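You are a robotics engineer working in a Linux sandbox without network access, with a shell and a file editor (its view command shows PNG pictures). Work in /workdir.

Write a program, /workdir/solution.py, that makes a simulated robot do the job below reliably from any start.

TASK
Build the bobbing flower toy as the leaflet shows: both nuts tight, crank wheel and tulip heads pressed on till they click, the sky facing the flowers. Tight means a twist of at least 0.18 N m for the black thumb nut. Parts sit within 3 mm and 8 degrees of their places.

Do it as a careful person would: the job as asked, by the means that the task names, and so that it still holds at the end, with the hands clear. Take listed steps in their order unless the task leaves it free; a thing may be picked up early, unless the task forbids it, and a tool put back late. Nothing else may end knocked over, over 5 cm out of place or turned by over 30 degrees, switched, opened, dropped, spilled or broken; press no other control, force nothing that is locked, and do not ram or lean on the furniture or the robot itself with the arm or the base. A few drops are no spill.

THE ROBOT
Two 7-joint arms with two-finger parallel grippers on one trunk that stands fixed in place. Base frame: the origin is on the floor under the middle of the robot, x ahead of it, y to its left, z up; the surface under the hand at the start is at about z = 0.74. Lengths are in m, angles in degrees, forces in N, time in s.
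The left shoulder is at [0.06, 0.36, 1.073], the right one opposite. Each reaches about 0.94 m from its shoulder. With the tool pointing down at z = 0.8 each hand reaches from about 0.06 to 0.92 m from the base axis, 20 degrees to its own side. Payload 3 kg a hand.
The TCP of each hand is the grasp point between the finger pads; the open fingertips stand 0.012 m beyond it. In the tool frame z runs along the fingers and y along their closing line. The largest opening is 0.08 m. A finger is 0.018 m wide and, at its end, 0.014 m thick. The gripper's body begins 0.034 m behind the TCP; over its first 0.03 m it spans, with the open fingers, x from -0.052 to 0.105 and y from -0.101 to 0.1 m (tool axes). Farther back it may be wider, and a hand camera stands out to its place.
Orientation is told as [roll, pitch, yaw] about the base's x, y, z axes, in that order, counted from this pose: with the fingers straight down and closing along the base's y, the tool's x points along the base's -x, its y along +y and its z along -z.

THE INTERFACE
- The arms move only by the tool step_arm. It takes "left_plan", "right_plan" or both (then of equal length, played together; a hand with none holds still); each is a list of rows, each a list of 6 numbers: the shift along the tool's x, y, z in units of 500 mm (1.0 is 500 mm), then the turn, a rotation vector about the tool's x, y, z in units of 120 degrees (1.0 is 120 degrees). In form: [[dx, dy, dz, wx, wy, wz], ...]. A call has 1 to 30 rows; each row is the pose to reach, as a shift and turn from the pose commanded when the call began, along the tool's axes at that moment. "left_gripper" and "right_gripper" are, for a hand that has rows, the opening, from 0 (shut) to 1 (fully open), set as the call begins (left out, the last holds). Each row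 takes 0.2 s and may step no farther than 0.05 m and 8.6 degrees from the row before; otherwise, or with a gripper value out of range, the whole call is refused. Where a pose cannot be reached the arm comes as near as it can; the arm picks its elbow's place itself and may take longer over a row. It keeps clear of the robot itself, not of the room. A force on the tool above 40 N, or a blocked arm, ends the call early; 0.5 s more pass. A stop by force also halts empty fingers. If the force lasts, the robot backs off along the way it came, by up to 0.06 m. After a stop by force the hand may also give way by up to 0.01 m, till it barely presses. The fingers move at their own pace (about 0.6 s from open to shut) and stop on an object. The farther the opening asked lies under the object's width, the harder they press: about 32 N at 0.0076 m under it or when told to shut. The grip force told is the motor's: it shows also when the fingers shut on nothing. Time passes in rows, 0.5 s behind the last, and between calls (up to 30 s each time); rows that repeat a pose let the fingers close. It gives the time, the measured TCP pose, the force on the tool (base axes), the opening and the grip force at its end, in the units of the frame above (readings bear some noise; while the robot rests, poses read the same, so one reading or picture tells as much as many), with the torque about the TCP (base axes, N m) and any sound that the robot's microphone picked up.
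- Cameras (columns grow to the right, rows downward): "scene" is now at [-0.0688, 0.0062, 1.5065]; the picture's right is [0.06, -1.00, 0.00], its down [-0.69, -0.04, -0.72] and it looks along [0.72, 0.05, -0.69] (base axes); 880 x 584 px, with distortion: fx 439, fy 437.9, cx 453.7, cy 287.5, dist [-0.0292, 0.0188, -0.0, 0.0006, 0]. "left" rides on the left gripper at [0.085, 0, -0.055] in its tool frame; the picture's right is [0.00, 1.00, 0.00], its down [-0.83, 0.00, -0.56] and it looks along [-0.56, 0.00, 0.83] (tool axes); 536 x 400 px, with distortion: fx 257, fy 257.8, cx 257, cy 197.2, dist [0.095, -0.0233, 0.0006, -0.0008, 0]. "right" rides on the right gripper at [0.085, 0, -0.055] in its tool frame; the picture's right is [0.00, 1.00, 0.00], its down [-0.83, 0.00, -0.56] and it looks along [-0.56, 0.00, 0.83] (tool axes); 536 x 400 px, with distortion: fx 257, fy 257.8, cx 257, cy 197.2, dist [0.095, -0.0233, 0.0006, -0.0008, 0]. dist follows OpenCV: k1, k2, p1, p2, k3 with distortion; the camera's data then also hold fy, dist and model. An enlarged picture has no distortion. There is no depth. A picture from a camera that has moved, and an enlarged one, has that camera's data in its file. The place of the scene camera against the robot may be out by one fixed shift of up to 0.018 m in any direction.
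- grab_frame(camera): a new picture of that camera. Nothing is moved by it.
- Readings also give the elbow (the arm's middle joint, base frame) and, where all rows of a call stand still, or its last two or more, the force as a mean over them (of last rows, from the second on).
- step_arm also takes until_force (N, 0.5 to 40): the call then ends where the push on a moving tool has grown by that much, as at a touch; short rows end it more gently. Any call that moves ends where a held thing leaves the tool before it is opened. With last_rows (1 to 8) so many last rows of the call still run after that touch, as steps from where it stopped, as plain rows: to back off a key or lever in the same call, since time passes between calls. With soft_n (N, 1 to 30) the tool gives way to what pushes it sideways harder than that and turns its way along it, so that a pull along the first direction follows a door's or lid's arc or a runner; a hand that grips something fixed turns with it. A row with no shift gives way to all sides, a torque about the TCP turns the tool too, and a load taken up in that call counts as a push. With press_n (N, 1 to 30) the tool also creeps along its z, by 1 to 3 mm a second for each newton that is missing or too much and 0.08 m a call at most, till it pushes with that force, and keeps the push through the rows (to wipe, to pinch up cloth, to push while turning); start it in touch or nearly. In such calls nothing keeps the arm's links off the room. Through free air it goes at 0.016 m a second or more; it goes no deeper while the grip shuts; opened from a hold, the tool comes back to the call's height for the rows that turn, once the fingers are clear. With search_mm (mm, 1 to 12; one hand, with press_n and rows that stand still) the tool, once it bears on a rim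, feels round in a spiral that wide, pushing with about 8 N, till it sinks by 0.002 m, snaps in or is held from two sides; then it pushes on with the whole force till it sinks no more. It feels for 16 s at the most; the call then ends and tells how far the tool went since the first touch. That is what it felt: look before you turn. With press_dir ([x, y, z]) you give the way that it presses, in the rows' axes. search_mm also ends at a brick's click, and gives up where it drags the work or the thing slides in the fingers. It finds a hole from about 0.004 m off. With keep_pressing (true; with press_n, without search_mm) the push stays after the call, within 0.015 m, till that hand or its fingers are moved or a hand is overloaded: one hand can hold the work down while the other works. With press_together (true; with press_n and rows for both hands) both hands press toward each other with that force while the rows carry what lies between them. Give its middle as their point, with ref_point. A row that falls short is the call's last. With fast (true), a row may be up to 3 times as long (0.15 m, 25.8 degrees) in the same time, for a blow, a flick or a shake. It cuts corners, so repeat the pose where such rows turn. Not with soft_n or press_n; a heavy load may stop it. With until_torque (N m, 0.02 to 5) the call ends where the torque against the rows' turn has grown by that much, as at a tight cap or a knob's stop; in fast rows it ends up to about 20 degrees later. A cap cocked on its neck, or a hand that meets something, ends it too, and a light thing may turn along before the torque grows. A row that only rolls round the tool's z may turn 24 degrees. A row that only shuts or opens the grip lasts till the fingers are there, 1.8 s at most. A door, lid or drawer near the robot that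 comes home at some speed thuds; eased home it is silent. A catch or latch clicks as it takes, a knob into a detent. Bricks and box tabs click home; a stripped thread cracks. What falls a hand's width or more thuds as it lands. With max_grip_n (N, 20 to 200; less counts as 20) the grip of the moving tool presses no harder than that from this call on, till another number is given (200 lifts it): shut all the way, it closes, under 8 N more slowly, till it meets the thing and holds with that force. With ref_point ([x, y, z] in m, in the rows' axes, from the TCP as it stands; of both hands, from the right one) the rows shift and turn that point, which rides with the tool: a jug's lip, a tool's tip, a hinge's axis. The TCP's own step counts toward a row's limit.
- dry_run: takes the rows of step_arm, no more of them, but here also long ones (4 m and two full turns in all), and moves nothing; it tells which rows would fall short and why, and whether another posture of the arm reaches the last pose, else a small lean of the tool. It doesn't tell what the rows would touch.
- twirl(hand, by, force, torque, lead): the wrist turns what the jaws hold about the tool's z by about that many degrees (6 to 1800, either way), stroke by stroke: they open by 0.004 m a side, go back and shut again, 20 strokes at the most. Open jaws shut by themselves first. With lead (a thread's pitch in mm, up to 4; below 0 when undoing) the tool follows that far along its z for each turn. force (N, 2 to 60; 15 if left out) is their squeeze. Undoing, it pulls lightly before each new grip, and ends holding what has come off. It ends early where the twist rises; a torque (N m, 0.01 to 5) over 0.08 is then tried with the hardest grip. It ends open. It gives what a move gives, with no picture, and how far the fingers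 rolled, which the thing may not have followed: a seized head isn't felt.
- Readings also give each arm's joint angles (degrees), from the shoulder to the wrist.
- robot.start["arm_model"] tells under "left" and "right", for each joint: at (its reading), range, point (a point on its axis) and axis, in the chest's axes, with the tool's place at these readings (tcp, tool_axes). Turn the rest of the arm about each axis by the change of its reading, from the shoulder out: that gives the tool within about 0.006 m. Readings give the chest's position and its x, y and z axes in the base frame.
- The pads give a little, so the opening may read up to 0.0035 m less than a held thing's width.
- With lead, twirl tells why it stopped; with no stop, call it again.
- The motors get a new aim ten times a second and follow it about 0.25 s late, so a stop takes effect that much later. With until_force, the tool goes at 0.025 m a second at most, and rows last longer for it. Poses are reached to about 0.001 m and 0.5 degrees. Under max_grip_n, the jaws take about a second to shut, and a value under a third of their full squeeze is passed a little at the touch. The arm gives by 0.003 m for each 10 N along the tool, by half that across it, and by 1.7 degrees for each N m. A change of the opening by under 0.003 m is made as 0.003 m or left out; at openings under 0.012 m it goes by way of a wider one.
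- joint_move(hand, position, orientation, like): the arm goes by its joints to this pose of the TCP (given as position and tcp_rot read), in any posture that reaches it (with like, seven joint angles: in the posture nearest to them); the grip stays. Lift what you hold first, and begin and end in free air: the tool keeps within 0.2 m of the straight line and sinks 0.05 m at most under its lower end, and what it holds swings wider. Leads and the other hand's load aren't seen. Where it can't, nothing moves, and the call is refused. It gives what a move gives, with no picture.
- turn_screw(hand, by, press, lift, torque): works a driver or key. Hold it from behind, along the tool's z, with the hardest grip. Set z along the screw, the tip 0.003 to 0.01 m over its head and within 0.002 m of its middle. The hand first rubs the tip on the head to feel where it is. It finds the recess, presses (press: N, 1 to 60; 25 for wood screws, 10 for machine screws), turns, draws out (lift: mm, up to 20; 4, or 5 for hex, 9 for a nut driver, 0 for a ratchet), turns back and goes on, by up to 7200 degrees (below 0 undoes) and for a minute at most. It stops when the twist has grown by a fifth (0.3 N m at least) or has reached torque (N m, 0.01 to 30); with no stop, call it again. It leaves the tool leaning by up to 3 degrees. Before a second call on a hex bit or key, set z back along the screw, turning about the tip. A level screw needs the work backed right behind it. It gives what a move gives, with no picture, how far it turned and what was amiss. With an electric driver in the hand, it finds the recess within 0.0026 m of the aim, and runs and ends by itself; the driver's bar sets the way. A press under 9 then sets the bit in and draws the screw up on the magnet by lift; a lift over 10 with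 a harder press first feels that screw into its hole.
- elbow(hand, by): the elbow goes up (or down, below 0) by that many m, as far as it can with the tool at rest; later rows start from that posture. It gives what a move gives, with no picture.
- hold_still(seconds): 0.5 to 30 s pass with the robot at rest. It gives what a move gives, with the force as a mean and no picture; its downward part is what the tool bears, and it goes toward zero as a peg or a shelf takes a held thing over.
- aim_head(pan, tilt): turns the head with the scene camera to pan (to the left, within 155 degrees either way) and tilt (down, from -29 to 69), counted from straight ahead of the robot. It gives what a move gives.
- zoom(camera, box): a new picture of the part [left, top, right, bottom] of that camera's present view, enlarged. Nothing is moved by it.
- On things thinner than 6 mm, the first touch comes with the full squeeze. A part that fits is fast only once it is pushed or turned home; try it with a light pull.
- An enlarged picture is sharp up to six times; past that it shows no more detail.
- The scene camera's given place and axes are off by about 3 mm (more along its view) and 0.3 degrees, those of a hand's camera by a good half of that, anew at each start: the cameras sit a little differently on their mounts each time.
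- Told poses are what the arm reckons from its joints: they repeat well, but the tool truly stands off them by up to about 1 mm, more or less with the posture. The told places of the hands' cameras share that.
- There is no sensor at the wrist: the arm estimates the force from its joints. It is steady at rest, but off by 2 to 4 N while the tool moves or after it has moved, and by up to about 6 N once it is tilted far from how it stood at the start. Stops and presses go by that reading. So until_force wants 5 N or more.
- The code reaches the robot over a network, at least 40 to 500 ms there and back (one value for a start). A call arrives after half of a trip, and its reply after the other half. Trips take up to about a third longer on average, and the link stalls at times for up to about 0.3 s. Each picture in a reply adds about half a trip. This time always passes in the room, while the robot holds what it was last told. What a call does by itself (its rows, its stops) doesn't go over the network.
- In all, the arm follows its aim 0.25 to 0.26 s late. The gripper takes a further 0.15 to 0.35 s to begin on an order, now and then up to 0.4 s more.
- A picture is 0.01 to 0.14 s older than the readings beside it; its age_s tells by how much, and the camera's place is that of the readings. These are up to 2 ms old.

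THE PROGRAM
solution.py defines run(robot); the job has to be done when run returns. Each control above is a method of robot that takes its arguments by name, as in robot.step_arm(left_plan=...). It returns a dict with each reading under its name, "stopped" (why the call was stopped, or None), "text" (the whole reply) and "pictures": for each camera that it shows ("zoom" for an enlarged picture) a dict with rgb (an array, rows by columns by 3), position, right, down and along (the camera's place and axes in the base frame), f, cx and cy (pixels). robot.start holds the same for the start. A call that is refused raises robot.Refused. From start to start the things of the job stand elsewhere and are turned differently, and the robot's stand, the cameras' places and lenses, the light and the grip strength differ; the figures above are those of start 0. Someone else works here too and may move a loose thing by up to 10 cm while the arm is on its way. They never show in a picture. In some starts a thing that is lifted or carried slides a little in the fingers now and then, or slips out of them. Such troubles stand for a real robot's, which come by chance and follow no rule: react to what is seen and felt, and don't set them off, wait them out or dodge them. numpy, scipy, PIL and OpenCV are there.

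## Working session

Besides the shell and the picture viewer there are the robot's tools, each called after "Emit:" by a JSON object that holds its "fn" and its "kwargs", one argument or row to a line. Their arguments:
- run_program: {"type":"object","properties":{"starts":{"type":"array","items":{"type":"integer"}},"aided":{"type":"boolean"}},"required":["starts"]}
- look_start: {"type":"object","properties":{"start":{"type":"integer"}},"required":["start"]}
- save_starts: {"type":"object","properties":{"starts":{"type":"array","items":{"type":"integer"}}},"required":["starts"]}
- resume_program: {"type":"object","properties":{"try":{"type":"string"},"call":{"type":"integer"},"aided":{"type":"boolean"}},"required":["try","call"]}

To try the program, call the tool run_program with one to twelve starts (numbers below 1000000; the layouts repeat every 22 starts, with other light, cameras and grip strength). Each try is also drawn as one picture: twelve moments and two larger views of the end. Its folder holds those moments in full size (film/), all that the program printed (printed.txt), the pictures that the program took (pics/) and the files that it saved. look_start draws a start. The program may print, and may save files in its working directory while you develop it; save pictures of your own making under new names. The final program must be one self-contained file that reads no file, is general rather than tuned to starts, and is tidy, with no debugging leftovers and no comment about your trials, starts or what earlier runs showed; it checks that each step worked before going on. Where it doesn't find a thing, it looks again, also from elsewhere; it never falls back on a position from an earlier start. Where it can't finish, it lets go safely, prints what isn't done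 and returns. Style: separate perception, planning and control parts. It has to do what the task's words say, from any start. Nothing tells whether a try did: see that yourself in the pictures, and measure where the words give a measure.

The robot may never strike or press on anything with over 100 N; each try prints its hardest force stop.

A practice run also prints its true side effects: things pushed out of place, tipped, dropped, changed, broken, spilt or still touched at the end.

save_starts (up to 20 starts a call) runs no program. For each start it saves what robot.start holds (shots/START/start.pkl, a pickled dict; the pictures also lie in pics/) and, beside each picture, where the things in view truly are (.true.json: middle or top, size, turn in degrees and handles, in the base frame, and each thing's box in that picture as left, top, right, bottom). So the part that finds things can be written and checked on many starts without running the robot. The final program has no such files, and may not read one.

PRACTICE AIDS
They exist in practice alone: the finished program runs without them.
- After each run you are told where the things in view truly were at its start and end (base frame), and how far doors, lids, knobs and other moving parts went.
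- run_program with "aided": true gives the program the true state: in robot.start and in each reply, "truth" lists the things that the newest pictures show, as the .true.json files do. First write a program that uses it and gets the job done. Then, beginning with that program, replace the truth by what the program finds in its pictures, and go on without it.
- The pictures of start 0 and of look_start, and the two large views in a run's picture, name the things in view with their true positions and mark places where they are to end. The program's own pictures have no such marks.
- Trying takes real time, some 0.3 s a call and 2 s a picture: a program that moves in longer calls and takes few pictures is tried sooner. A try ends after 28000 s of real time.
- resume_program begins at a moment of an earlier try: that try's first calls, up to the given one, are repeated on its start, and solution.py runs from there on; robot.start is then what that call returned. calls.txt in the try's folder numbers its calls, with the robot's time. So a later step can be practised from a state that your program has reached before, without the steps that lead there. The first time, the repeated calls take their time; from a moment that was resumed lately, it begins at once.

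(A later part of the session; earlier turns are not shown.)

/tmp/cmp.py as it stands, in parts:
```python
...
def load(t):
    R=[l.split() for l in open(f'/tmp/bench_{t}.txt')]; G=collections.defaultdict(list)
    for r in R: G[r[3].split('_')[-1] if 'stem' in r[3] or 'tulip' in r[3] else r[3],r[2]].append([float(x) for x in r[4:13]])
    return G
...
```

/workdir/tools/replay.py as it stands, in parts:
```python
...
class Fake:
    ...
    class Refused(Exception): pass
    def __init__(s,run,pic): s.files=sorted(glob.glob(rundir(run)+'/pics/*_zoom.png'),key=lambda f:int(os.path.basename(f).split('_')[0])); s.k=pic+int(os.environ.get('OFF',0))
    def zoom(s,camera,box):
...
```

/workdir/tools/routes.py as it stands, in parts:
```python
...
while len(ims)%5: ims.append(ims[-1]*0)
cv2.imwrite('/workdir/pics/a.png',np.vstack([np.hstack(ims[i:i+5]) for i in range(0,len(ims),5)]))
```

Emit:
{"fn": "run_program", "kwargs": {
  "starts": [347,348,349,350,351,352,353,354,355,356,357,358]
}}

```text
start 347: the program ran to its end; ended at 2813 s after 815 calls; force stops 0; side effects: none; picture: runs/058_start347/film.png
truly, at the start (base frame, m): crank toy base middle [0.798, 0.051, 0.798], turned -95.0 degrees; blue side wall middle [0.637, 0.343, 0.791], turned -116.0 degrees; blue side wall middle [0.612, 0.291, 0.791], turned -116.0 degrees; camshaft middle [0.669, 0.029, 0.773], turned 94.0 degrees; green deck middle [0.559, 0.038, 0.753], turned -90.0 degrees; medium green stem middle [0.849, -0.287, 0.809], turned -89.0 degrees; leaf pair middle [0.66, -0.165, 0.747], turned -90.0 degrees; long green stem middle [0.848, -0.195, 0.821], turned -89.0 degrees; leaf pair middle [0.687, -0.234, 0.747], turned -76.0 degrees; short green stem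 middle [0.848, -0.241, 0.798], turned -89.0 degrees; leaf pair middle [0.656, -0.351, 0.747], turned -88.0 degrees; red toadstool middle [0.847, -0.149, 0.784], turned -89.0 degrees; white fence middle [0.817, 0.381, 0.775], turned -114.0 degrees; sky board middle [0.873, 0.355, 0.852], turned -114.0 degrees; black thumb nut middle [0.569, -0.148, 0.748], turned -96.0 degrees; black thumb nut middle [0.619, -0.217, 0.748], turned -95.0 degrees
truly, at the end (base frame, m): crank toy base middle [0.73, 0.117, 0.798], turned -88.0 degrees; blue side wall middle [0.726, 0.233, 0.789], turned -88.0 degrees; blue side wall middle [0.735, 0.003, 0.789], turned -88.0 degrees; camshaft middle [0.729, 0.111, 0.8], turned 2.0 degrees; green deck middle [0.73, 0.117, 0.845], turned -88.0 degrees; medium green stem middle [0.727, 0.169, 0.873], turned -89.0 degrees; leaf pair middle [0.731, 0.065, 0.883], turned -86.0 degrees; long green stem middle [0.728, 0.119, 0.891], turned -89.0 degrees; leaf pair middle [0.726, 0.169, 0.897], turned -88.0 degrees; short green stem middle [0.732, 0.065, 0.87], turned -85.0 degrees; leaf pair middle [0.727, 0.12, 0.928], turned -87.0 degrees; red toadstool middle [0.679, 0.201, 0.77], turned 18.0 degrees; white fence middle [0.681, 0.085, 0.773], turned -88.0 degrees; sky board middle [0.782, 0.119, 0.85], turned -88.0 degrees; black thumb nut middle [0.754, 0.026, 0.852], turned -141.0 degrees; black thumb nut middle [0.707, 0.209, 0.852], turned 48.0 degrees
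Trouble: the camshaft slipped out of the fingers.
Trouble: the nut slipped out of the fingers.
Trouble: the yellow tulip slipped out of the fingers.
Trouble: the yellow tulip isn't where it was.
Trouble: no hand can bring the toadstool to its place as things stand.
Trouble: no hand can bring the toadstool to its place as things stand.
Trouble: the toadstool slipped out of the fingers.
The toy is built.

start 348: the program ran to its end; ended at 1894 s after 597 calls; force stops 0; side effects: none; picture: runs/058_start348/film.png
truly, at the start (base frame, m): crank toy base middle [0.801, 0.064, 0.798], turned -85.0 degrees; blue side wall middle [0.655, 0.386, 0.791], turned -66.0 degrees; blue side wall middle [0.679, 0.333, 0.791], turned -66.0 degrees; camshaft middle [0.647, 0.062, 0.773], turned 92.0 degrees; green deck middle [0.56, 0.04, 0.753], turned -89.0 degrees; medium green stem middle [0.88, -0.284, 0.809], turned -88.0 degrees; leaf pair middle [0.685, -0.135, 0.747], turned -93.0 degrees; long green stem middle [0.876, -0.192, 0.821], turned -88.0 degrees; leaf pair middle [0.703, -0.251, 0.747], turned -111.0 degrees; short green stem middle [0.878, -0.238, 0.798], turned -88.0 degrees; leaf pair middle [0.611, -0.329, 0.747], turned -59.0 degrees; red toadstool middle [0.874, -0.146, 0.784], turned -88.0 degrees; white fence middle [0.824, 0.363, 0.775], turned -77.0 degrees; sky board middle [0.884, 0.377, 0.852], turned -77.0 degrees; black thumb nut middle [0.634, -0.113, 0.748], turned -99.0 degrees; black thumb nut middle [0.587, -0.199, 0.748], turned -66.0 degrees
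truly, at the end (base frame, m): crank toy base middle [0.713, -0.009, 0.798], turned -91.0 degrees; blue side wall middle [0.716, 0.106, 0.789], turned -91.0 degrees; blue side wall middle [0.711, -0.124, 0.789], turned -91.0 degrees; camshaft middle [0.713, -0.015, 0.801], turned 180.0 degrees; green deck middle [0.714, -0.01, 0.845], turned -91.0 degrees; medium green stem middle [0.714, 0.041, 0.875], turned -89.0 degrees; leaf pair middle [0.71, -0.009, 0.931], turned -90.0 degrees; long green stem middle [0.712, -0.009, 0.895], turned -90.0 degrees; leaf pair middle [0.713, 0.04, 0.899], turned -90.0 degrees; short green stem middle [0.713, -0.062, 0.864], turned -89.0 degrees; leaf pair middle [0.713, -0.063, 0.878], turned -90.0 degrees; red toadstool middle [0.668, 0.077, 0.77], turned -62.0 degrees; white fence middle [0.663, -0.038, 0.773], turned -91.0 degrees; sky board middle [0.766, -0.011, 0.85], turned -91.0 degrees; black thumb nut middle [0.695, 0.083, 0.852], turned -130.0 degrees; black thumb nut middle [0.731, -0.102, 0.852], turned -118.0 degrees
Trouble: the fingers didn't close on the leaf pair.
The toy is built.

start 349: the program ran to its end; ended at 2214 s after 738 calls; force stops 0; side effects: none; picture: runs/058_start349/film.png
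truly, at the start (base frame, m): crank toy base middle [0.807, 0.045, 0.798], turned -85.0 degrees; blue side wall middle [0.64, 0.372, 0.791], turned -103.0 degrees; blue side wall middle [0.627, 0.316, 0.791], turned -103.0 degrees; camshaft middle [0.671, 0.035, 0.773], turned 105.0 degrees; green deck middle [0.568, 0.035, 0.753], turned -89.0 degrees; medium green stem middle [0.826, -0.345, 0.809], turned -88.0 degrees; leaf pair middle [0.642, -0.154, 0.747], turned -115.0 degrees; long green stem middle [0.822, -0.253, 0.821], turned -88.0 degrees; leaf pair middle [0.73, -0.286, 0.747], turned -88.0 degrees; short green stem middle [0.824, -0.299, 0.798], turned -88.0 degrees; leaf pair middle [0.68, -0.362, 0.747], turned -57.0 degrees; red toadstool middle [0.82, -0.207, 0.784], turned -88.0 degrees; white fence middle [0.85, 0.343, 0.775], turned -116.0 degrees; sky board middle [0.906, 0.316, 0.852], turned -116.0 degrees; black thumb nut middle [0.589, -0.149, 0.748], turned -72.0 degrees; black thumb nut middle [0.577, -0.206, 0.748], turned -85.0 degrees
truly, at the end (base frame, m): crank toy base middle [0.741, 0.078, 0.798], turned -85.0 degrees; blue side wall middle [0.731, 0.193, 0.789], turned 95.0 degrees; blue side wall middle [0.75, -0.036, 0.789], turned 95.0 degrees; camshaft middle [0.74, 0.072, 0.801], turned 5.0 degrees; green deck middle [0.741, 0.078, 0.845], turned -85.0 degrees; medium green stem middle [0.736, 0.131, 0.873], turned -84.0 degrees; leaf pair middle [0.744, 0.027, 0.882], turned -86.0 degrees; long green stem middle [0.739, 0.08, 0.893], turned -84.0 degrees; leaf pair middle [0.738, 0.081, 0.929], turned -84.0 degrees; short green stem middle [0.744, 0.026, 0.869], turned -74.0 degrees; leaf pair middle [0.736,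 0.132, 0.897], turned 95.0 degrees; red toadstool middle [0.686, 0.159, 0.77], turned -37.0 degrees; white fence middle [0.693, 0.044, 0.773], turned -85.0 degrees; sky board middle [0.792, 0.082, 0.85], turned -85.0 degrees; black thumb nut middle [0.713, 0.168, 0.852], turned -61.0 degrees; black thumb nut middle [0.768, -0.012, 0.852], turned 154.0 degrees
Trouble: the wall slipped out of the fingers.
Trouble: the nut isn't where it was.
Trouble: the yellow tulip slipped out of the fingers.
The toy is built.

start 350: the program ran to its end; ended at 2041 s after 672 calls; force stops 0; side effects: none; picture: runs/058_start350/film.png
truly, at the start (base frame, m): crank toy base middle [0.83, 0.059, 0.798], turned -82.0 degrees; blue side wall middle [0.753, 0.384, 0.791], turned -120.0 degrees; blue side wall middle [0.725, 0.334, 0.791], turned -120.0 degrees; camshaft middle [0.689, 0.034, 0.773], turned 106.0 degrees; green deck middle [0.583, 0.026, 0.753], turned -83.0 degrees; medium green stem middle [0.841, -0.284, 0.809], turned -88.0 degrees; leaf pair middle [0.716, -0.159, 0.747], turned -86.0 degrees; long green stem middle [0.839, -0.192, 0.821], turned -88.0 degrees; leaf pair middle [0.58, -0.185, 0.747], turned -82.0 degrees; short green stem middle [0.84, -0.238, 0.798], turned -88.0 degrees; leaf pair middle [0.726, -0.224, 0.747], turned -90.0 degrees; red toadstool middle [0.837, -0.146, 0.784], turned -88.0 degrees; white fence middle [0.864, 0.357, 0.775], turned -101.0 degrees; sky board middle [0.925, 0.345, 0.852], turned -101.0 degrees; black thumb nut middle [0.639, -0.135, 0.748], turned -95.0 degrees; black thumb nut middle [0.639, -0.213, 0.748], turned -93.0 degrees
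truly, at the end (base frame, m): crank toy base middle [0.759, 0.077, 0.798], turned -85.0 degrees; blue side wall middle [0.749, 0.192, 0.789], turned -85.0 degrees; blue side wall middle [0.77, -0.037, 0.789], turned -85.0 degrees; camshaft middle [0.759, 0.071, 0.801], turned 5.0 degrees; green deck middle [0.76, 0.077, 0.845], turned -85.0 degrees; medium green stem middle [0.756, 0.129, 0.873], turned -85.0 degrees; leaf pair middle [0.763, 0.078, 0.929], turned -83.0 degrees; long green stem middle [0.762, 0.077, 0.893], turned -79.0 degrees; leaf pair middle [0.766, 0.023, 0.882], turned -81.0 degrees; short green stem middle [0.765, 0.024, 0.869], turned -79.0 degrees; leaf pair middle [0.757, 0.129, 0.897], turned -84.0 degrees; red toadstool middle [0.704, 0.157, 0.77], turned -147.0 degrees; white fence middle [0.712, 0.043, 0.773], turned -85.0 degrees; sky board middle [0.811, 0.081, 0.85], turned -85.0 degrees; black thumb nut middle [0.788, -0.013, 0.852], turned -116.0 degrees; black thumb nut middle [0.731, 0.167, 0.852], turned 153.0 degrees
Trouble: the deck has been moved.
The toy is built.

start 351: the program ran to its end; ended at 2099 s after 691 calls; force stops 0; side effects: none; picture: runs/058_start351/film.png
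truly, at the start (base frame, m): crank toy base middle [0.786, 0.041, 0.798], turned -88.0 degrees; blue side wall middle [0.7, 0.342, 0.791], turned -126.0 degrees; blue side wall middle [0.665, 0.295, 0.791], turned -126.0 degrees; camshaft middle [0.663, 0.043, 0.773], turned 100.0 degrees; green deck middle [0.584, 0.036, 0.753], turned -95.0 degrees; medium green stem middle [0.842, -0.319, 0.809], turned -93.0 degrees; leaf pair middle [0.678, -0.172, 0.747], turned -134.0 degrees; long green stem middle [0.848, -0.227, 0.821], turned -93.0 degrees; leaf pair middle [0.659, -0.246, 0.747], turned -68.0 degrees; short green stem middle [0.845, -0.273, 0.798], turned -93.0 degrees; leaf pair middle [0.646, -0.323, 0.747], turned -42.0 degrees; red toadstool middle [0.85, -0.181, 0.784], turned -93.0 degrees; white fence middle [0.846, 0.364, 0.775], turned -126.0 degrees; sky board middle [0.897, 0.327, 0.852], turned -126.0 degrees; black thumb nut middle [0.618, -0.126, 0.748], turned -100.0 degrees; black thumb nut middle [0.607, -0.195, 0.748], turned -98.0 degrees
truly, at the end (base frame, m): crank toy base middle [0.727, 0.067, 0.798], turned -93.0 degrees; blue side wall middle [0.731, 0.182, 0.789], turned -93.0 degrees; blue side wall middle [0.721, -0.048, 0.789], turned -92.0 degrees; camshaft middle [0.726, 0.061, 0.801], turned -3.0 degrees; green deck middle [0.727, 0.067, 0.845], turned -93.0 degrees; medium green stem middle [0.728, 0.12, 0.874], turned -89.0 degrees; leaf pair middle [0.727, 0.121, 0.899], turned 91.0 degrees; long green stem middle [0.729, 0.067, 0.895], turned -93.0 degrees; leaf pair middle [0.726, 0.013, 0.879], turned -93.0 degrees; short green stem middle [0.725, 0.014, 0.865], turned -93.0 degrees; leaf pair middle [0.731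, 0.067, 0.931], turned -92.0 degrees; red toadstool middle [0.682, 0.154, 0.77], turned -61.0 degrees; white fence middle [0.675, 0.039, 0.773], turned -93.0 degrees; sky board middle [0.778, 0.064, 0.85], turned -93.0 degrees; black thumb nut middle [0.711, 0.16, 0.852], turned -108.0 degrees; black thumb nut middle [0.742, -0.026, 0.852], turned -170.0 degrees
Trouble: no hand can bring the toadstool to its place as things stand.
Trouble: the toadstool has slid in the fingers.
Trouble: the toadstool has slid in the fingers.
The toy is built.

start 352: the program ran to its end; ended at 2129 s after 659 calls; force stops 0; side effects: none; picture: runs/058_start352/film.png
truly, at the start (base frame, m): crank toy base middle [0.785, 0.074, 0.798], turned -91.0 degrees; blue side wall middle [0.634, 0.351, 0.791], turned -95.0 degrees; blue side wall middle [0.628, 0.293, 0.791], turned -95.0 degrees; camshaft middle [0.658, 0.033, 0.773], turned 99.0 degrees; green deck middle [0.579, 0.025, 0.753], turned -91.0 degrees; medium green stem middle [0.867, -0.256, 0.809], turned -90.0 degrees; leaf pair middle [0.739, -0.136, 0.747], turned -75.0 degrees; long green stem middle [0.867, -0.164, 0.821], turned -90.0 degrees; leaf pair middle [0.551, -0.146, 0.747], turned -109.0 degrees; short green stem middle [0.867, -0.21, 0.798], turned -90.0 degrees; leaf pair middle [0.624, -0.319, 0.747], turned -56.0 degrees; red toadstool middle [0.867, -0.118, 0.784], turned -90.0 degrees; white fence middle [0.805, 0.37, 0.775], turned -97.0 degrees; sky board middle [0.867, 0.363, 0.852], turned -97.0 degrees; black thumb nut middle [0.627, -0.156, 0.748], turned -71.0 degrees; black thumb nut middle [0.619, -0.235, 0.748], turned -107.0 degrees
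truly, at the end (base frame, m): crank toy base middle [0.723, 0.022, 0.798], turned -91.0 degrees; blue side wall middle [0.725, 0.138, 0.789], turned -91.0 degrees; blue side wall middle [0.722, -0.092, 0.789], turned -91.0 degrees; camshaft middle [0.723, 0.016, 0.801], turned -1.0 degrees; green deck middle [0.724, 0.022, 0.845], turned -91.0 degrees; medium green stem middle [0.723, 0.075, 0.875], turned -91.0 degrees; leaf pair middle [0.728, 0.022, 0.931], turned -91.0 degrees; long green stem middle [0.726, 0.022, 0.895], turned -90.0 degrees; leaf pair middle [0.725, -0.029, 0.878], turned -90.0 degrees; short green stem middle [0.724, -0.03, 0.864], turned -85.0 degrees; leaf pair middle [0.722, 0.076, 0.899], turned 89.0 degrees; red toadstool middle [0.677, 0.108, 0.77], turned -151.0 degrees; white fence middle [0.673, -0.007, 0.773], turned -91.0 degrees; sky board middle [0.776, 0.021, 0.85], turned -91.0 degrees; black thumb nut middle [0.742, -0.07, 0.852], turned -124.0 degrees; black thumb nut middle [0.705, 0.115, 0.852], turned -72.0 degrees
Trouble: the crank wheel can't be made out at its place.
The toy is built.

start 353: the program ran to its end; ended at 1957 s after 625 calls; force stops 0; side effects: none; picture: runs/058_start353/film.png
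truly, at the start (base frame, m): crank toy base middle [0.789, 0.051, 0.798], turned -88.0 degrees; blue side wall middle [0.588, 0.389, 0.791], turned -58.0 degrees; blue side wall middle [0.618, 0.34, 0.791], turned -58.0 degrees; camshaft middle [0.671, 0.03, 0.773], turned 103.0 degrees; green deck middle [0.571, 0.092, 0.753], turned -86.0 degrees; medium green stem middle [0.865, -0.309, 0.809], turned -79.0 degrees; leaf pair middle [0.671, -0.159, 0.747], turned -108.0 degrees; long green stem middle [0.848, -0.219, 0.821], turned -79.0 degrees; leaf pair middle [0.656, -0.239, 0.747], turned -67.0 degrees; short green stem middle [0.857, -0.264, 0.798], turned -79.0 degrees; leaf pair middle [0.63, -0.338, 0.747], turned -86.0 degrees; red toadstool middle [0.839, -0.173, 0.784], turned -79.0 degrees; white fence middle [0.809, 0.355, 0.775], turned -106.0 degrees; sky board middle [0.868, 0.337, 0.852], turned -106.0 degrees; black thumb nut middle [0.576, -0.126, 0.748], turned -82.0 degrees; black thumb nut middle [0.589, -0.176, 0.748], turned -61.0 degrees
truly, at the end (base frame, m): crank toy base middle [0.74, 0.053, 0.798], turned -90.0 degrees; blue side wall middle [0.741, 0.169, 0.789], turned -90.0 degrees; blue side wall middle [0.74, -0.061, 0.789], turned -90.0 degrees; camshaft middle [0.74, 0.047, 0.801], turned 0.0 degrees; green deck middle [0.741, 0.053, 0.845], turned -90.0 degrees; medium green stem middle [0.74, 0.106, 0.874], turned -91.0 degrees; leaf pair middle [0.739, 0.107, 0.899], turned -92.0 degrees; long green stem middle [0.743, 0.053, 0.895], turned -93.0 degrees; leaf pair middle [0.742, 0.003, 0.878], turned -88.0 degrees; short green stem middle [0.741, 0.002, 0.865], turned -91.0 degrees; leaf pair middle [0.744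, 0.053, 0.931], turned -91.0 degrees; red toadstool middle [0.693, 0.139, 0.77], turned -150.0 degrees; white fence middle [0.69, 0.023, 0.773], turned -90.0 degrees; sky board middle [0.792, 0.053, 0.85], turned -91.0 degrees; black thumb nut middle [0.76, -0.039, 0.852], turned -121.0 degrees; black thumb nut middle [0.721, 0.145, 0.852], turned -63.0 degrees
The toy is built.

start 354: the program ran to its end; ended at 1972 s after 630 calls; force stops 0; side effects: none; picture: runs/058_start354/film.png
truly, at the start (base frame, m): crank toy base middle [0.798, 0.036, 0.798], turned -90.0 degrees; blue side wall middle [0.703, 0.383, 0.791], turned -85.0 degrees; blue side wall middle [0.708, 0.325, 0.791], turned -85.0 degrees; camshaft middle [0.655, 0.039, 0.773], turned 102.0 degrees; green deck middle [0.574, 0.028, 0.753], turned -95.0 degrees; medium green stem middle [0.834, -0.311, 0.809], turned -106.0 degrees; leaf pair middle [0.665, -0.14, 0.747], turned -101.0 degrees; long green stem middle [0.861, -0.223, 0.821], turned -106.0 degrees; leaf pair middle [0.654, -0.253, 0.747], turned -58.0 degrees; short green stem middle [0.847, -0.267, 0.798], turned -106.0 degrees; leaf pair middle [0.611, -0.323, 0.747], turned -89.0 degrees; red toadstool middle [0.874, -0.179, 0.784], turned -106.0 degrees; white fence middle [0.859, 0.311, 0.775], turned -78.0 degrees; sky board middle [0.919, 0.324, 0.852], turned -78.0 degrees; black thumb nut middle [0.608, -0.141, 0.748], turned -72.0 degrees; black thumb nut middle [0.553, -0.206, 0.748], turned -111.0 degrees
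truly, at the end (base frame, m): crank toy base middle [0.718, -0.011, 0.798], turned -91.0 degrees; blue side wall middle [0.72, 0.104, 0.789], turned -91.0 degrees; blue side wall middle [0.716, -0.126, 0.789], turned -91.0 degrees; camshaft middle [0.717, -0.017, 0.801], turned -1.0 degrees; green deck middle [0.718, -0.011, 0.845], turned -91.0 degrees; medium green stem middle [0.72, 0.041, 0.873], turned -87.0 degrees; leaf pair middle [0.722, -0.011, 0.93], turned -91.0 degrees; long green stem middle [0.72, -0.011, 0.894], turned -92.0 degrees; leaf pair middle [0.719, -0.062, 0.88], turned -91.0 degrees; short green stem middle [0.718, -0.063, 0.867], turned -91.0 degrees; leaf pair middle [0.721, 0.041, 0.898], turned -91.0 degrees; red toadstool middle [0.671, 0.075, 0.77], turned -76.0 degrees; white fence middle [0.667, -0.04, 0.773], turned -91.0 degrees; sky board middle [0.77, -0.012, 0.85], turned -91.0 degrees; black thumb nut middle [0.736, -0.103, 0.852], turned -145.0 degrees; black thumb nut middle [0.699, 0.081, 0.852], turned -60.0 degrees
The toy is built.

start 355: the program ran to its end; ended at 1822 s after 632 calls; force stops 0; side effects: none; picture: runs/058_start355/film.png
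truly, at the start (base frame, m): crank toy base middle [0.803, 0.027, 0.798], turned -81.0 degrees; blue side wall middle [0.679, 0.408, 0.791], turned -102.0 degrees; blue side wall middle [0.667, 0.351, 0.791], turned -102.0 degrees; camshaft middle [0.659, 0.028, 0.773], turned 93.0 degrees; green deck middle [0.567, 0.082, 0.753], turned -94.0 degrees; medium green stem middle [0.838, -0.321, 0.809], turned -90.0 degrees; leaf pair middle [0.672, -0.15, 0.747], turned -127.0 degrees; long green stem middle [0.838, -0.229, 0.821], turned -90.0 degrees; leaf pair middle [0.623, -0.249, 0.747], turned -63.0 degrees; short green stem middle [0.838, -0.275, 0.798], turned -90.0 degrees; leaf pair middle [0.682, -0.235, 0.747], turned -94.0 degrees; red toadstool middle [0.838, -0.183, 0.784], turned -90.0 degrees; white fence middle [0.826, 0.336, 0.775], turned -102.0 degrees; sky board middle [0.887, 0.323, 0.852], turned -102.0 degrees; black thumb nut middle [0.616, -0.154, 0.748], turned -100.0 degrees; black thumb nut middle [0.564, -0.132, 0.748], turned -92.0 degrees
truly, at the end (base frame, m): crank toy base middle [0.727, 0.041, 0.798], turned -91.0 degrees; blue side wall middle [0.729, 0.156, 0.789], turned -91.0 degrees; blue side wall middle [0.725, -0.074, 0.789], turned -91.0 degrees; camshaft middle [0.726, 0.035, 0.801], turned -1.0 degrees; green deck middle [0.727, 0.041, 0.845], turned -91.0 degrees; medium green stem middle [0.727, 0.094, 0.873], turned -88.0 degrees; leaf pair middle [0.727, -0.013, 0.88], turned -91.0 degrees; long green stem middle [0.729, 0.041, 0.894], turned -92.0 degrees; leaf pair middle [0.727, 0.095, 0.898], turned -89.0 degrees; short green stem middle [0.726, -0.012, 0.867], turned -94.0 degrees; leaf pair middle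 [0.731, 0.041, 0.931], turned -90.0 degrees; red toadstool middle [0.68, 0.127, 0.77], turned -138.0 degrees; white fence middle [0.676, 0.012, 0.773], turned -91.0 degrees; sky board middle [0.779, 0.04, 0.85], turned -91.0 degrees; black thumb nut middle [0.745, -0.051, 0.852], turned -167.0 degrees; black thumb nut middle [0.709, 0.133, 0.852], turned 145.0 degrees
The toy is built.

start 356: the program ran to its end; ended at 1999 s after 650 calls; force stops 0; side effects: none; picture: runs/058_start356/film.png
truly, at the start (base frame, m): crank toy base middle [0.793, 0.02, 0.798], turned -93.0 degrees; blue side wall middle [0.679, 0.39, 0.791], turned -75.0 degrees; blue side wall middle [0.694, 0.334, 0.791], turned -75.0 degrees; camshaft middle [0.672, 0.051, 0.773], turned 101.0 degrees; green deck middle [0.592, 0.027, 0.753], turned -92.0 degrees; medium green stem middle [0.822, -0.319, 0.809], turned -93.0 degrees; leaf pair middle [0.655, -0.168, 0.747], turned -134.0 degrees; long green stem middle [0.826, -0.227, 0.821], turned -93.0 degrees; leaf pair middle [0.683, -0.235, 0.747], turned -70.0 degrees; short green stem middle [0.824, -0.273, 0.798], turned -93.0 degrees; leaf pair middle [0.627, -0.332, 0.747], turned -52.0 degrees; red toadstool middle [0.828, -0.181, 0.784], turned -93.0 degrees; white fence middle [0.853, 0.35, 0.775], turned -71.0 degrees; sky board middle [0.912, 0.37, 0.852], turned -71.0 degrees; black thumb nut middle [0.548, -0.139, 0.748], turned -98.0 degrees; black thumb nut middle [0.627, -0.24, 0.748], turned -108.0 degrees
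truly, at the end (base frame, m): crank toy base middle [0.741, 0.038, 0.798], turned -90.0 degrees; blue side wall middle [0.741, 0.153, 0.789], turned -90.0 degrees; blue side wall middle [0.74, -0.077, 0.789], turned -90.0 degrees; camshaft middle [0.74, 0.032, 0.801], turned 0.0 degrees; green deck middle [0.741, 0.038, 0.845], turned -90.0 degrees; medium green stem middle [0.742, 0.091, 0.874], turned -89.0 degrees; leaf pair middle [0.744, 0.038, 0.931], turned 91.0 degrees; long green stem middle [0.743, 0.038, 0.895], turned -88.0 degrees; leaf pair middle [0.741, 0.092, 0.899], turned -90.0 degrees; short green stem middle [0.74, -0.014, 0.865], turned -88.0 degrees; leaf pair middle [0.739, -0.014, 0.879], turned -90.0 degrees; red toadstool middle [0.693, 0.124, 0.77], turned -149.0 degrees; white fence middle [0.691, 0.009, 0.773], turned -90.0 degrees; sky board middle [0.793, 0.038, 0.85], turned -90.0 degrees; black thumb nut middle [0.721, 0.13, 0.852], turned -41.0 degrees; black thumb nut middle [0.76, -0.054, 0.852], turned -173.0 degrees
Trouble: the crank wheel slipped out of the fingers.
The toy is built.

start 357: the program ran to its end; ended at 2183 s after 671 calls; force stops 0; side effects: none; picture: runs/058_start357/film.png
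truly, at the start (base frame, m): crank toy base middle [0.814, 0.054, 0.798], turned -94.0 degrees; blue side wall middle [0.63, 0.381, 0.791], turned -98.0 degrees; blue side wall middle [0.621, 0.324, 0.791], turned -98.0 degrees; camshaft middle [0.677, 0.07, 0.773], turned 101.0 degrees; green deck middle [0.582, 0.08, 0.753], turned -83.0 degrees; medium green stem middle [0.84, -0.297, 0.809], turned -92.0 degrees; leaf pair middle [0.698, -0.141, 0.747], turned -107.0 degrees; long green stem middle [0.843, -0.205, 0.821], turned -92.0 degrees; leaf pair middle [0.659, -0.227, 0.747], turned -85.0 degrees; short green stem middle [0.841, -0.251, 0.798], turned -92.0 degrees; leaf pair middle [0.684, -0.363, 0.747], turned -34.0 degrees; red toadstool middle [0.844, -0.159, 0.784], turned -92.0 degrees; white fence middle [0.817, 0.333, 0.775], turned -88.0 degrees; sky board middle [0.88, 0.335, 0.852], turned -88.0 degrees; black thumb nut middle [0.592, -0.092, 0.748], turned -57.0 degrees; black thumb nut middle [0.617, -0.193, 0.748], turned -81.0 degrees
truly, at the end (base frame, m): crank toy base middle [0.744, 0.054, 0.798], turned -87.0 degrees; blue side wall middle [0.738, 0.169, 0.789], turned -87.0 degrees; blue side wall middle [0.749, -0.061, 0.789], turned -87.0 degrees; camshaft middle [0.743, 0.048, 0.801], turned 3.0 degrees; green deck middle [0.744, 0.053, 0.845], turned -87.0 degrees; medium green stem middle [0.742, 0.105, 0.873], turned -86.0 degrees; leaf pair middle [0.743, 0.106, 0.898], turned -87.0 degrees; long green stem middle [0.746, 0.053, 0.894], turned -82.0 degrees; leaf pair middle [0.748, 0.053, 0.93], turned -85.0 degrees; short green stem middle [0.747, 0.001, 0.867], turned -87.0 degrees; leaf pair middle [0.748,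 0.0, 0.88], turned 94.0 degrees; red toadstool middle [0.692, 0.136, 0.77], turned -147.0 degrees; white fence middle [0.696, 0.021, 0.773], turned -87.0 degrees; sky board middle [0.796, 0.056, 0.85], turned -87.0 degrees; black thumb nut middle [0.719, 0.144, 0.852], turned -39.0 degrees; black thumb nut middle [0.768, -0.037, 0.852], turned -89.0 degrees
Trouble: the wall slipped out of the fingers.
Trouble: the nut isn't where it was.
The toy is built.

start 358: the program ran to its end; ended at 2019 s after 660 calls; force stops 0; side effects: none; picture: runs/058_start358/film.png
truly, at the start (base frame, m): crank toy base middle [0.812, 0.073, 0.798], turned -83.0 degrees; blue side wall middle [0.636, 0.364, 0.791], turned -93.0 degrees; blue side wall middle [0.633, 0.306, 0.791], turned -93.0 degrees; camshaft middle [0.663, 0.025, 0.773], turned 101.0 degrees; green deck middle [0.583, 0.064, 0.753], turned -84.0 degrees; medium green stem middle [0.835, -0.331, 0.809], turned -121.0 degrees; leaf pair middle [0.688, -0.171, 0.747], turned -114.0 degrees; long green stem middle [0.882, -0.252, 0.821], turned -121.0 degrees; leaf pair middle [0.579, -0.22, 0.747], turned -90.0 degrees; short green stem middle [0.859, -0.291, 0.798], turned -121.0 degrees; leaf pair middle [0.6, -0.294, 0.747], turned -44.0 degrees; red toadstool middle [0.906, -0.213, 0.784], turned -121.0 degrees; white fence middle [0.826, 0.361, 0.775], turned -72.0 degrees; sky board middle [0.885, 0.38, 0.852], turned -72.0 degrees; black thumb nut middle [0.553, -0.125, 0.748], turned -117.0 degrees; black thumb nut middle [0.621, -0.165, 0.748], turned -73.0 degrees
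truly, at the end (base frame, m): crank toy base middle [0.727, 0.01, 0.798], turned -89.0 degrees; blue side wall middle [0.725, 0.125, 0.789], turned -89.0 degrees; blue side wall middle [0.729, -0.104, 0.789], turned -89.0 degrees; camshaft middle [0.726, 0.004, 0.801], turned 1.0 degrees; green deck middle [0.727, 0.01, 0.845], turned -89.0 degrees; medium green stem middle [0.725, 0.063, 0.874], turned -89.0 degrees; leaf pair middle [0.731, 0.01, 0.931], turned -90.0 degrees; long green stem middle [0.729, 0.01, 0.894], turned -90.0 degrees; leaf pair middle [0.724, 0.063, 0.898], turned -89.0 degrees; short green stem middle [0.729, -0.042, 0.866], turned -95.0 degrees; leaf pair middle [0.73, -0.041, 0.88], turned 88.0 degrees; red toadstool middle [0.678, 0.094, 0.77], turned -89.0 degrees; white fence middle [0.678, -0.02, 0.773], turned -89.0 degrees; sky board middle [0.779, 0.011, 0.85], turned -89.0 degrees; black thumb nut middle [0.749, -0.081, 0.852], turned -160.0 degrees; black thumb nut middle [0.705, 0.102, 0.852], turned 143.0 degrees
Trouble: the fingers didn't close on the nut.
The toy is built.
```

```bash
cd /workdir; ls runs/058_start347 runs/058_start347/film; ls runs/058_start347/pics | tail -8; tail -5 runs/058_start347/calls.txt | cut -c1-200; ls runs/058_start347/*.json runs/058_start347/*.txt
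```

```text
runs/058_start347:
calls.txt
film
film.png
pics
printed.txt
solution.py

runs/058_start347/film:
00_0s.png
01_69s.png
02_112s.png
03_213s.png
04_391s.png
05_607s.png
06_914s.png
07_1311s.png
08_1619s.png
09_2001s.png
10_2336s.png
11_2813s.png
868_zoom.json
868_zoom.png
869_zoom.json
869_zoom.png
874_zoom.json
874_zoom.png
875_zoom.json
875_zoom.png
811 2794.6 s zoom
812 2802.7 s step_arm
813 2805.1 s step_arm
814 2810.3 s step_arm
815 2813.0 s step_arm
runs/058_start347/calls.txt
runs/058_start347/printed.txtls: cannot access 'runs/058_start347/*.json': No such file or directory
```

View /workdir/runs/058_start347/film.png

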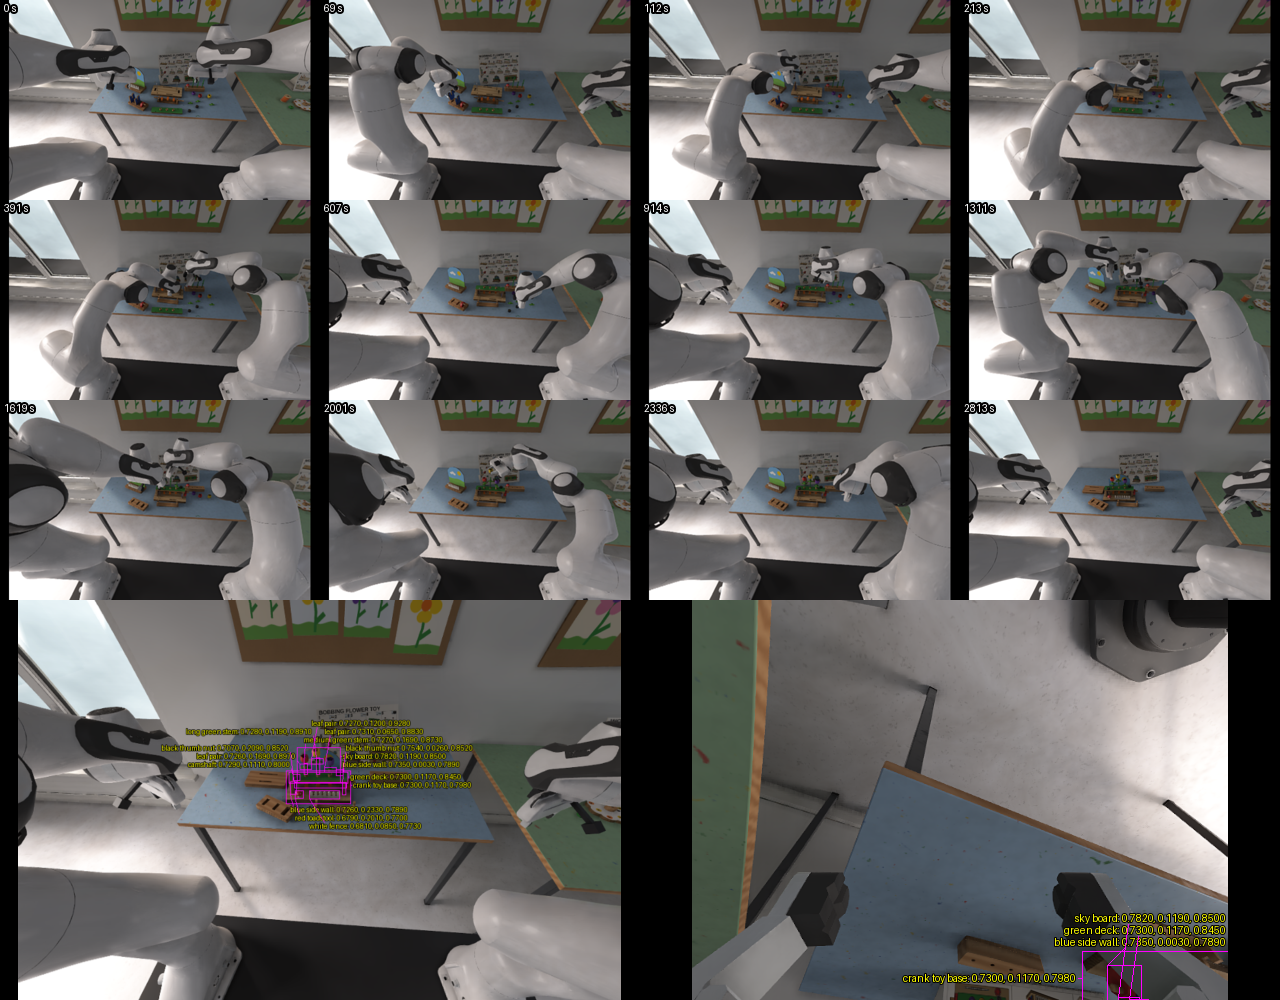

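```bash
cd /workdir; cat > tools/ends.py <<'EOF'
import sys,glob,cv2,numpy as np,json
run=sys.argv[1]; tiles=[]; tiles2=[]
for d in sorted(glob.glob(f'runs/{run}_start*')):
    s=d.split('start')[1]
    im=cv2.imread(sorted(glob.glob(d+'/film/11_*'))[0])
    hsv=cv2.cvtColor(im,cv2.COLOR_BGR2HSV)
    z=sorted(glob.glob(d+'/pics/*_zoom.png'),key=lambda p:int(p.split('/')[-1].split('_')[0]))
    def tile(im,w=330,h=300):
        k=min(w/im.shape[1],h/im.shape[0]); im=cv2.resize(im,None,fx=k,fy=k,interpolation=cv2.INTER_AREA if k<1 else cv2.INTER_CUBIC)
        o=np.zeros((h,w,3),'u1'); o[:im.shape[0],:im.shape[1]]=np.clip(im*1.35,0,255); cv2.putText(o,s,(3,16),0,.6,(0,255,255),2); return o
    J=[json.load(open(p[:-4]+'.json')) for p in z[-2:]]
    for p,j in zip(z[-2:],J):
        a=cv2.imread(p)
        if j['down'][2]>.2: a=np.ascontiguousarray(a[::-1,::-1])
        tiles.append(tile(a))
    H,W=im.shape[:2]; tiles2.append(tile(im[int(H*.2):int(H*.65),int(W*.33):int(W*.72)],420,320))
def sheet(t,c):
    t=t+[t[0]*0]*(-len(t)%c); return np.vstack([np.hstack(t[i:i+c]) for i in range(0,len(t),c)])
cv2.imwrite('pics/a.png',sheet(tiles,6)); cv2.imwrite('pics/b.png',sheet(tiles2,4))
EOF
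python tools/ends.py 058
```

```text
(no output)
```

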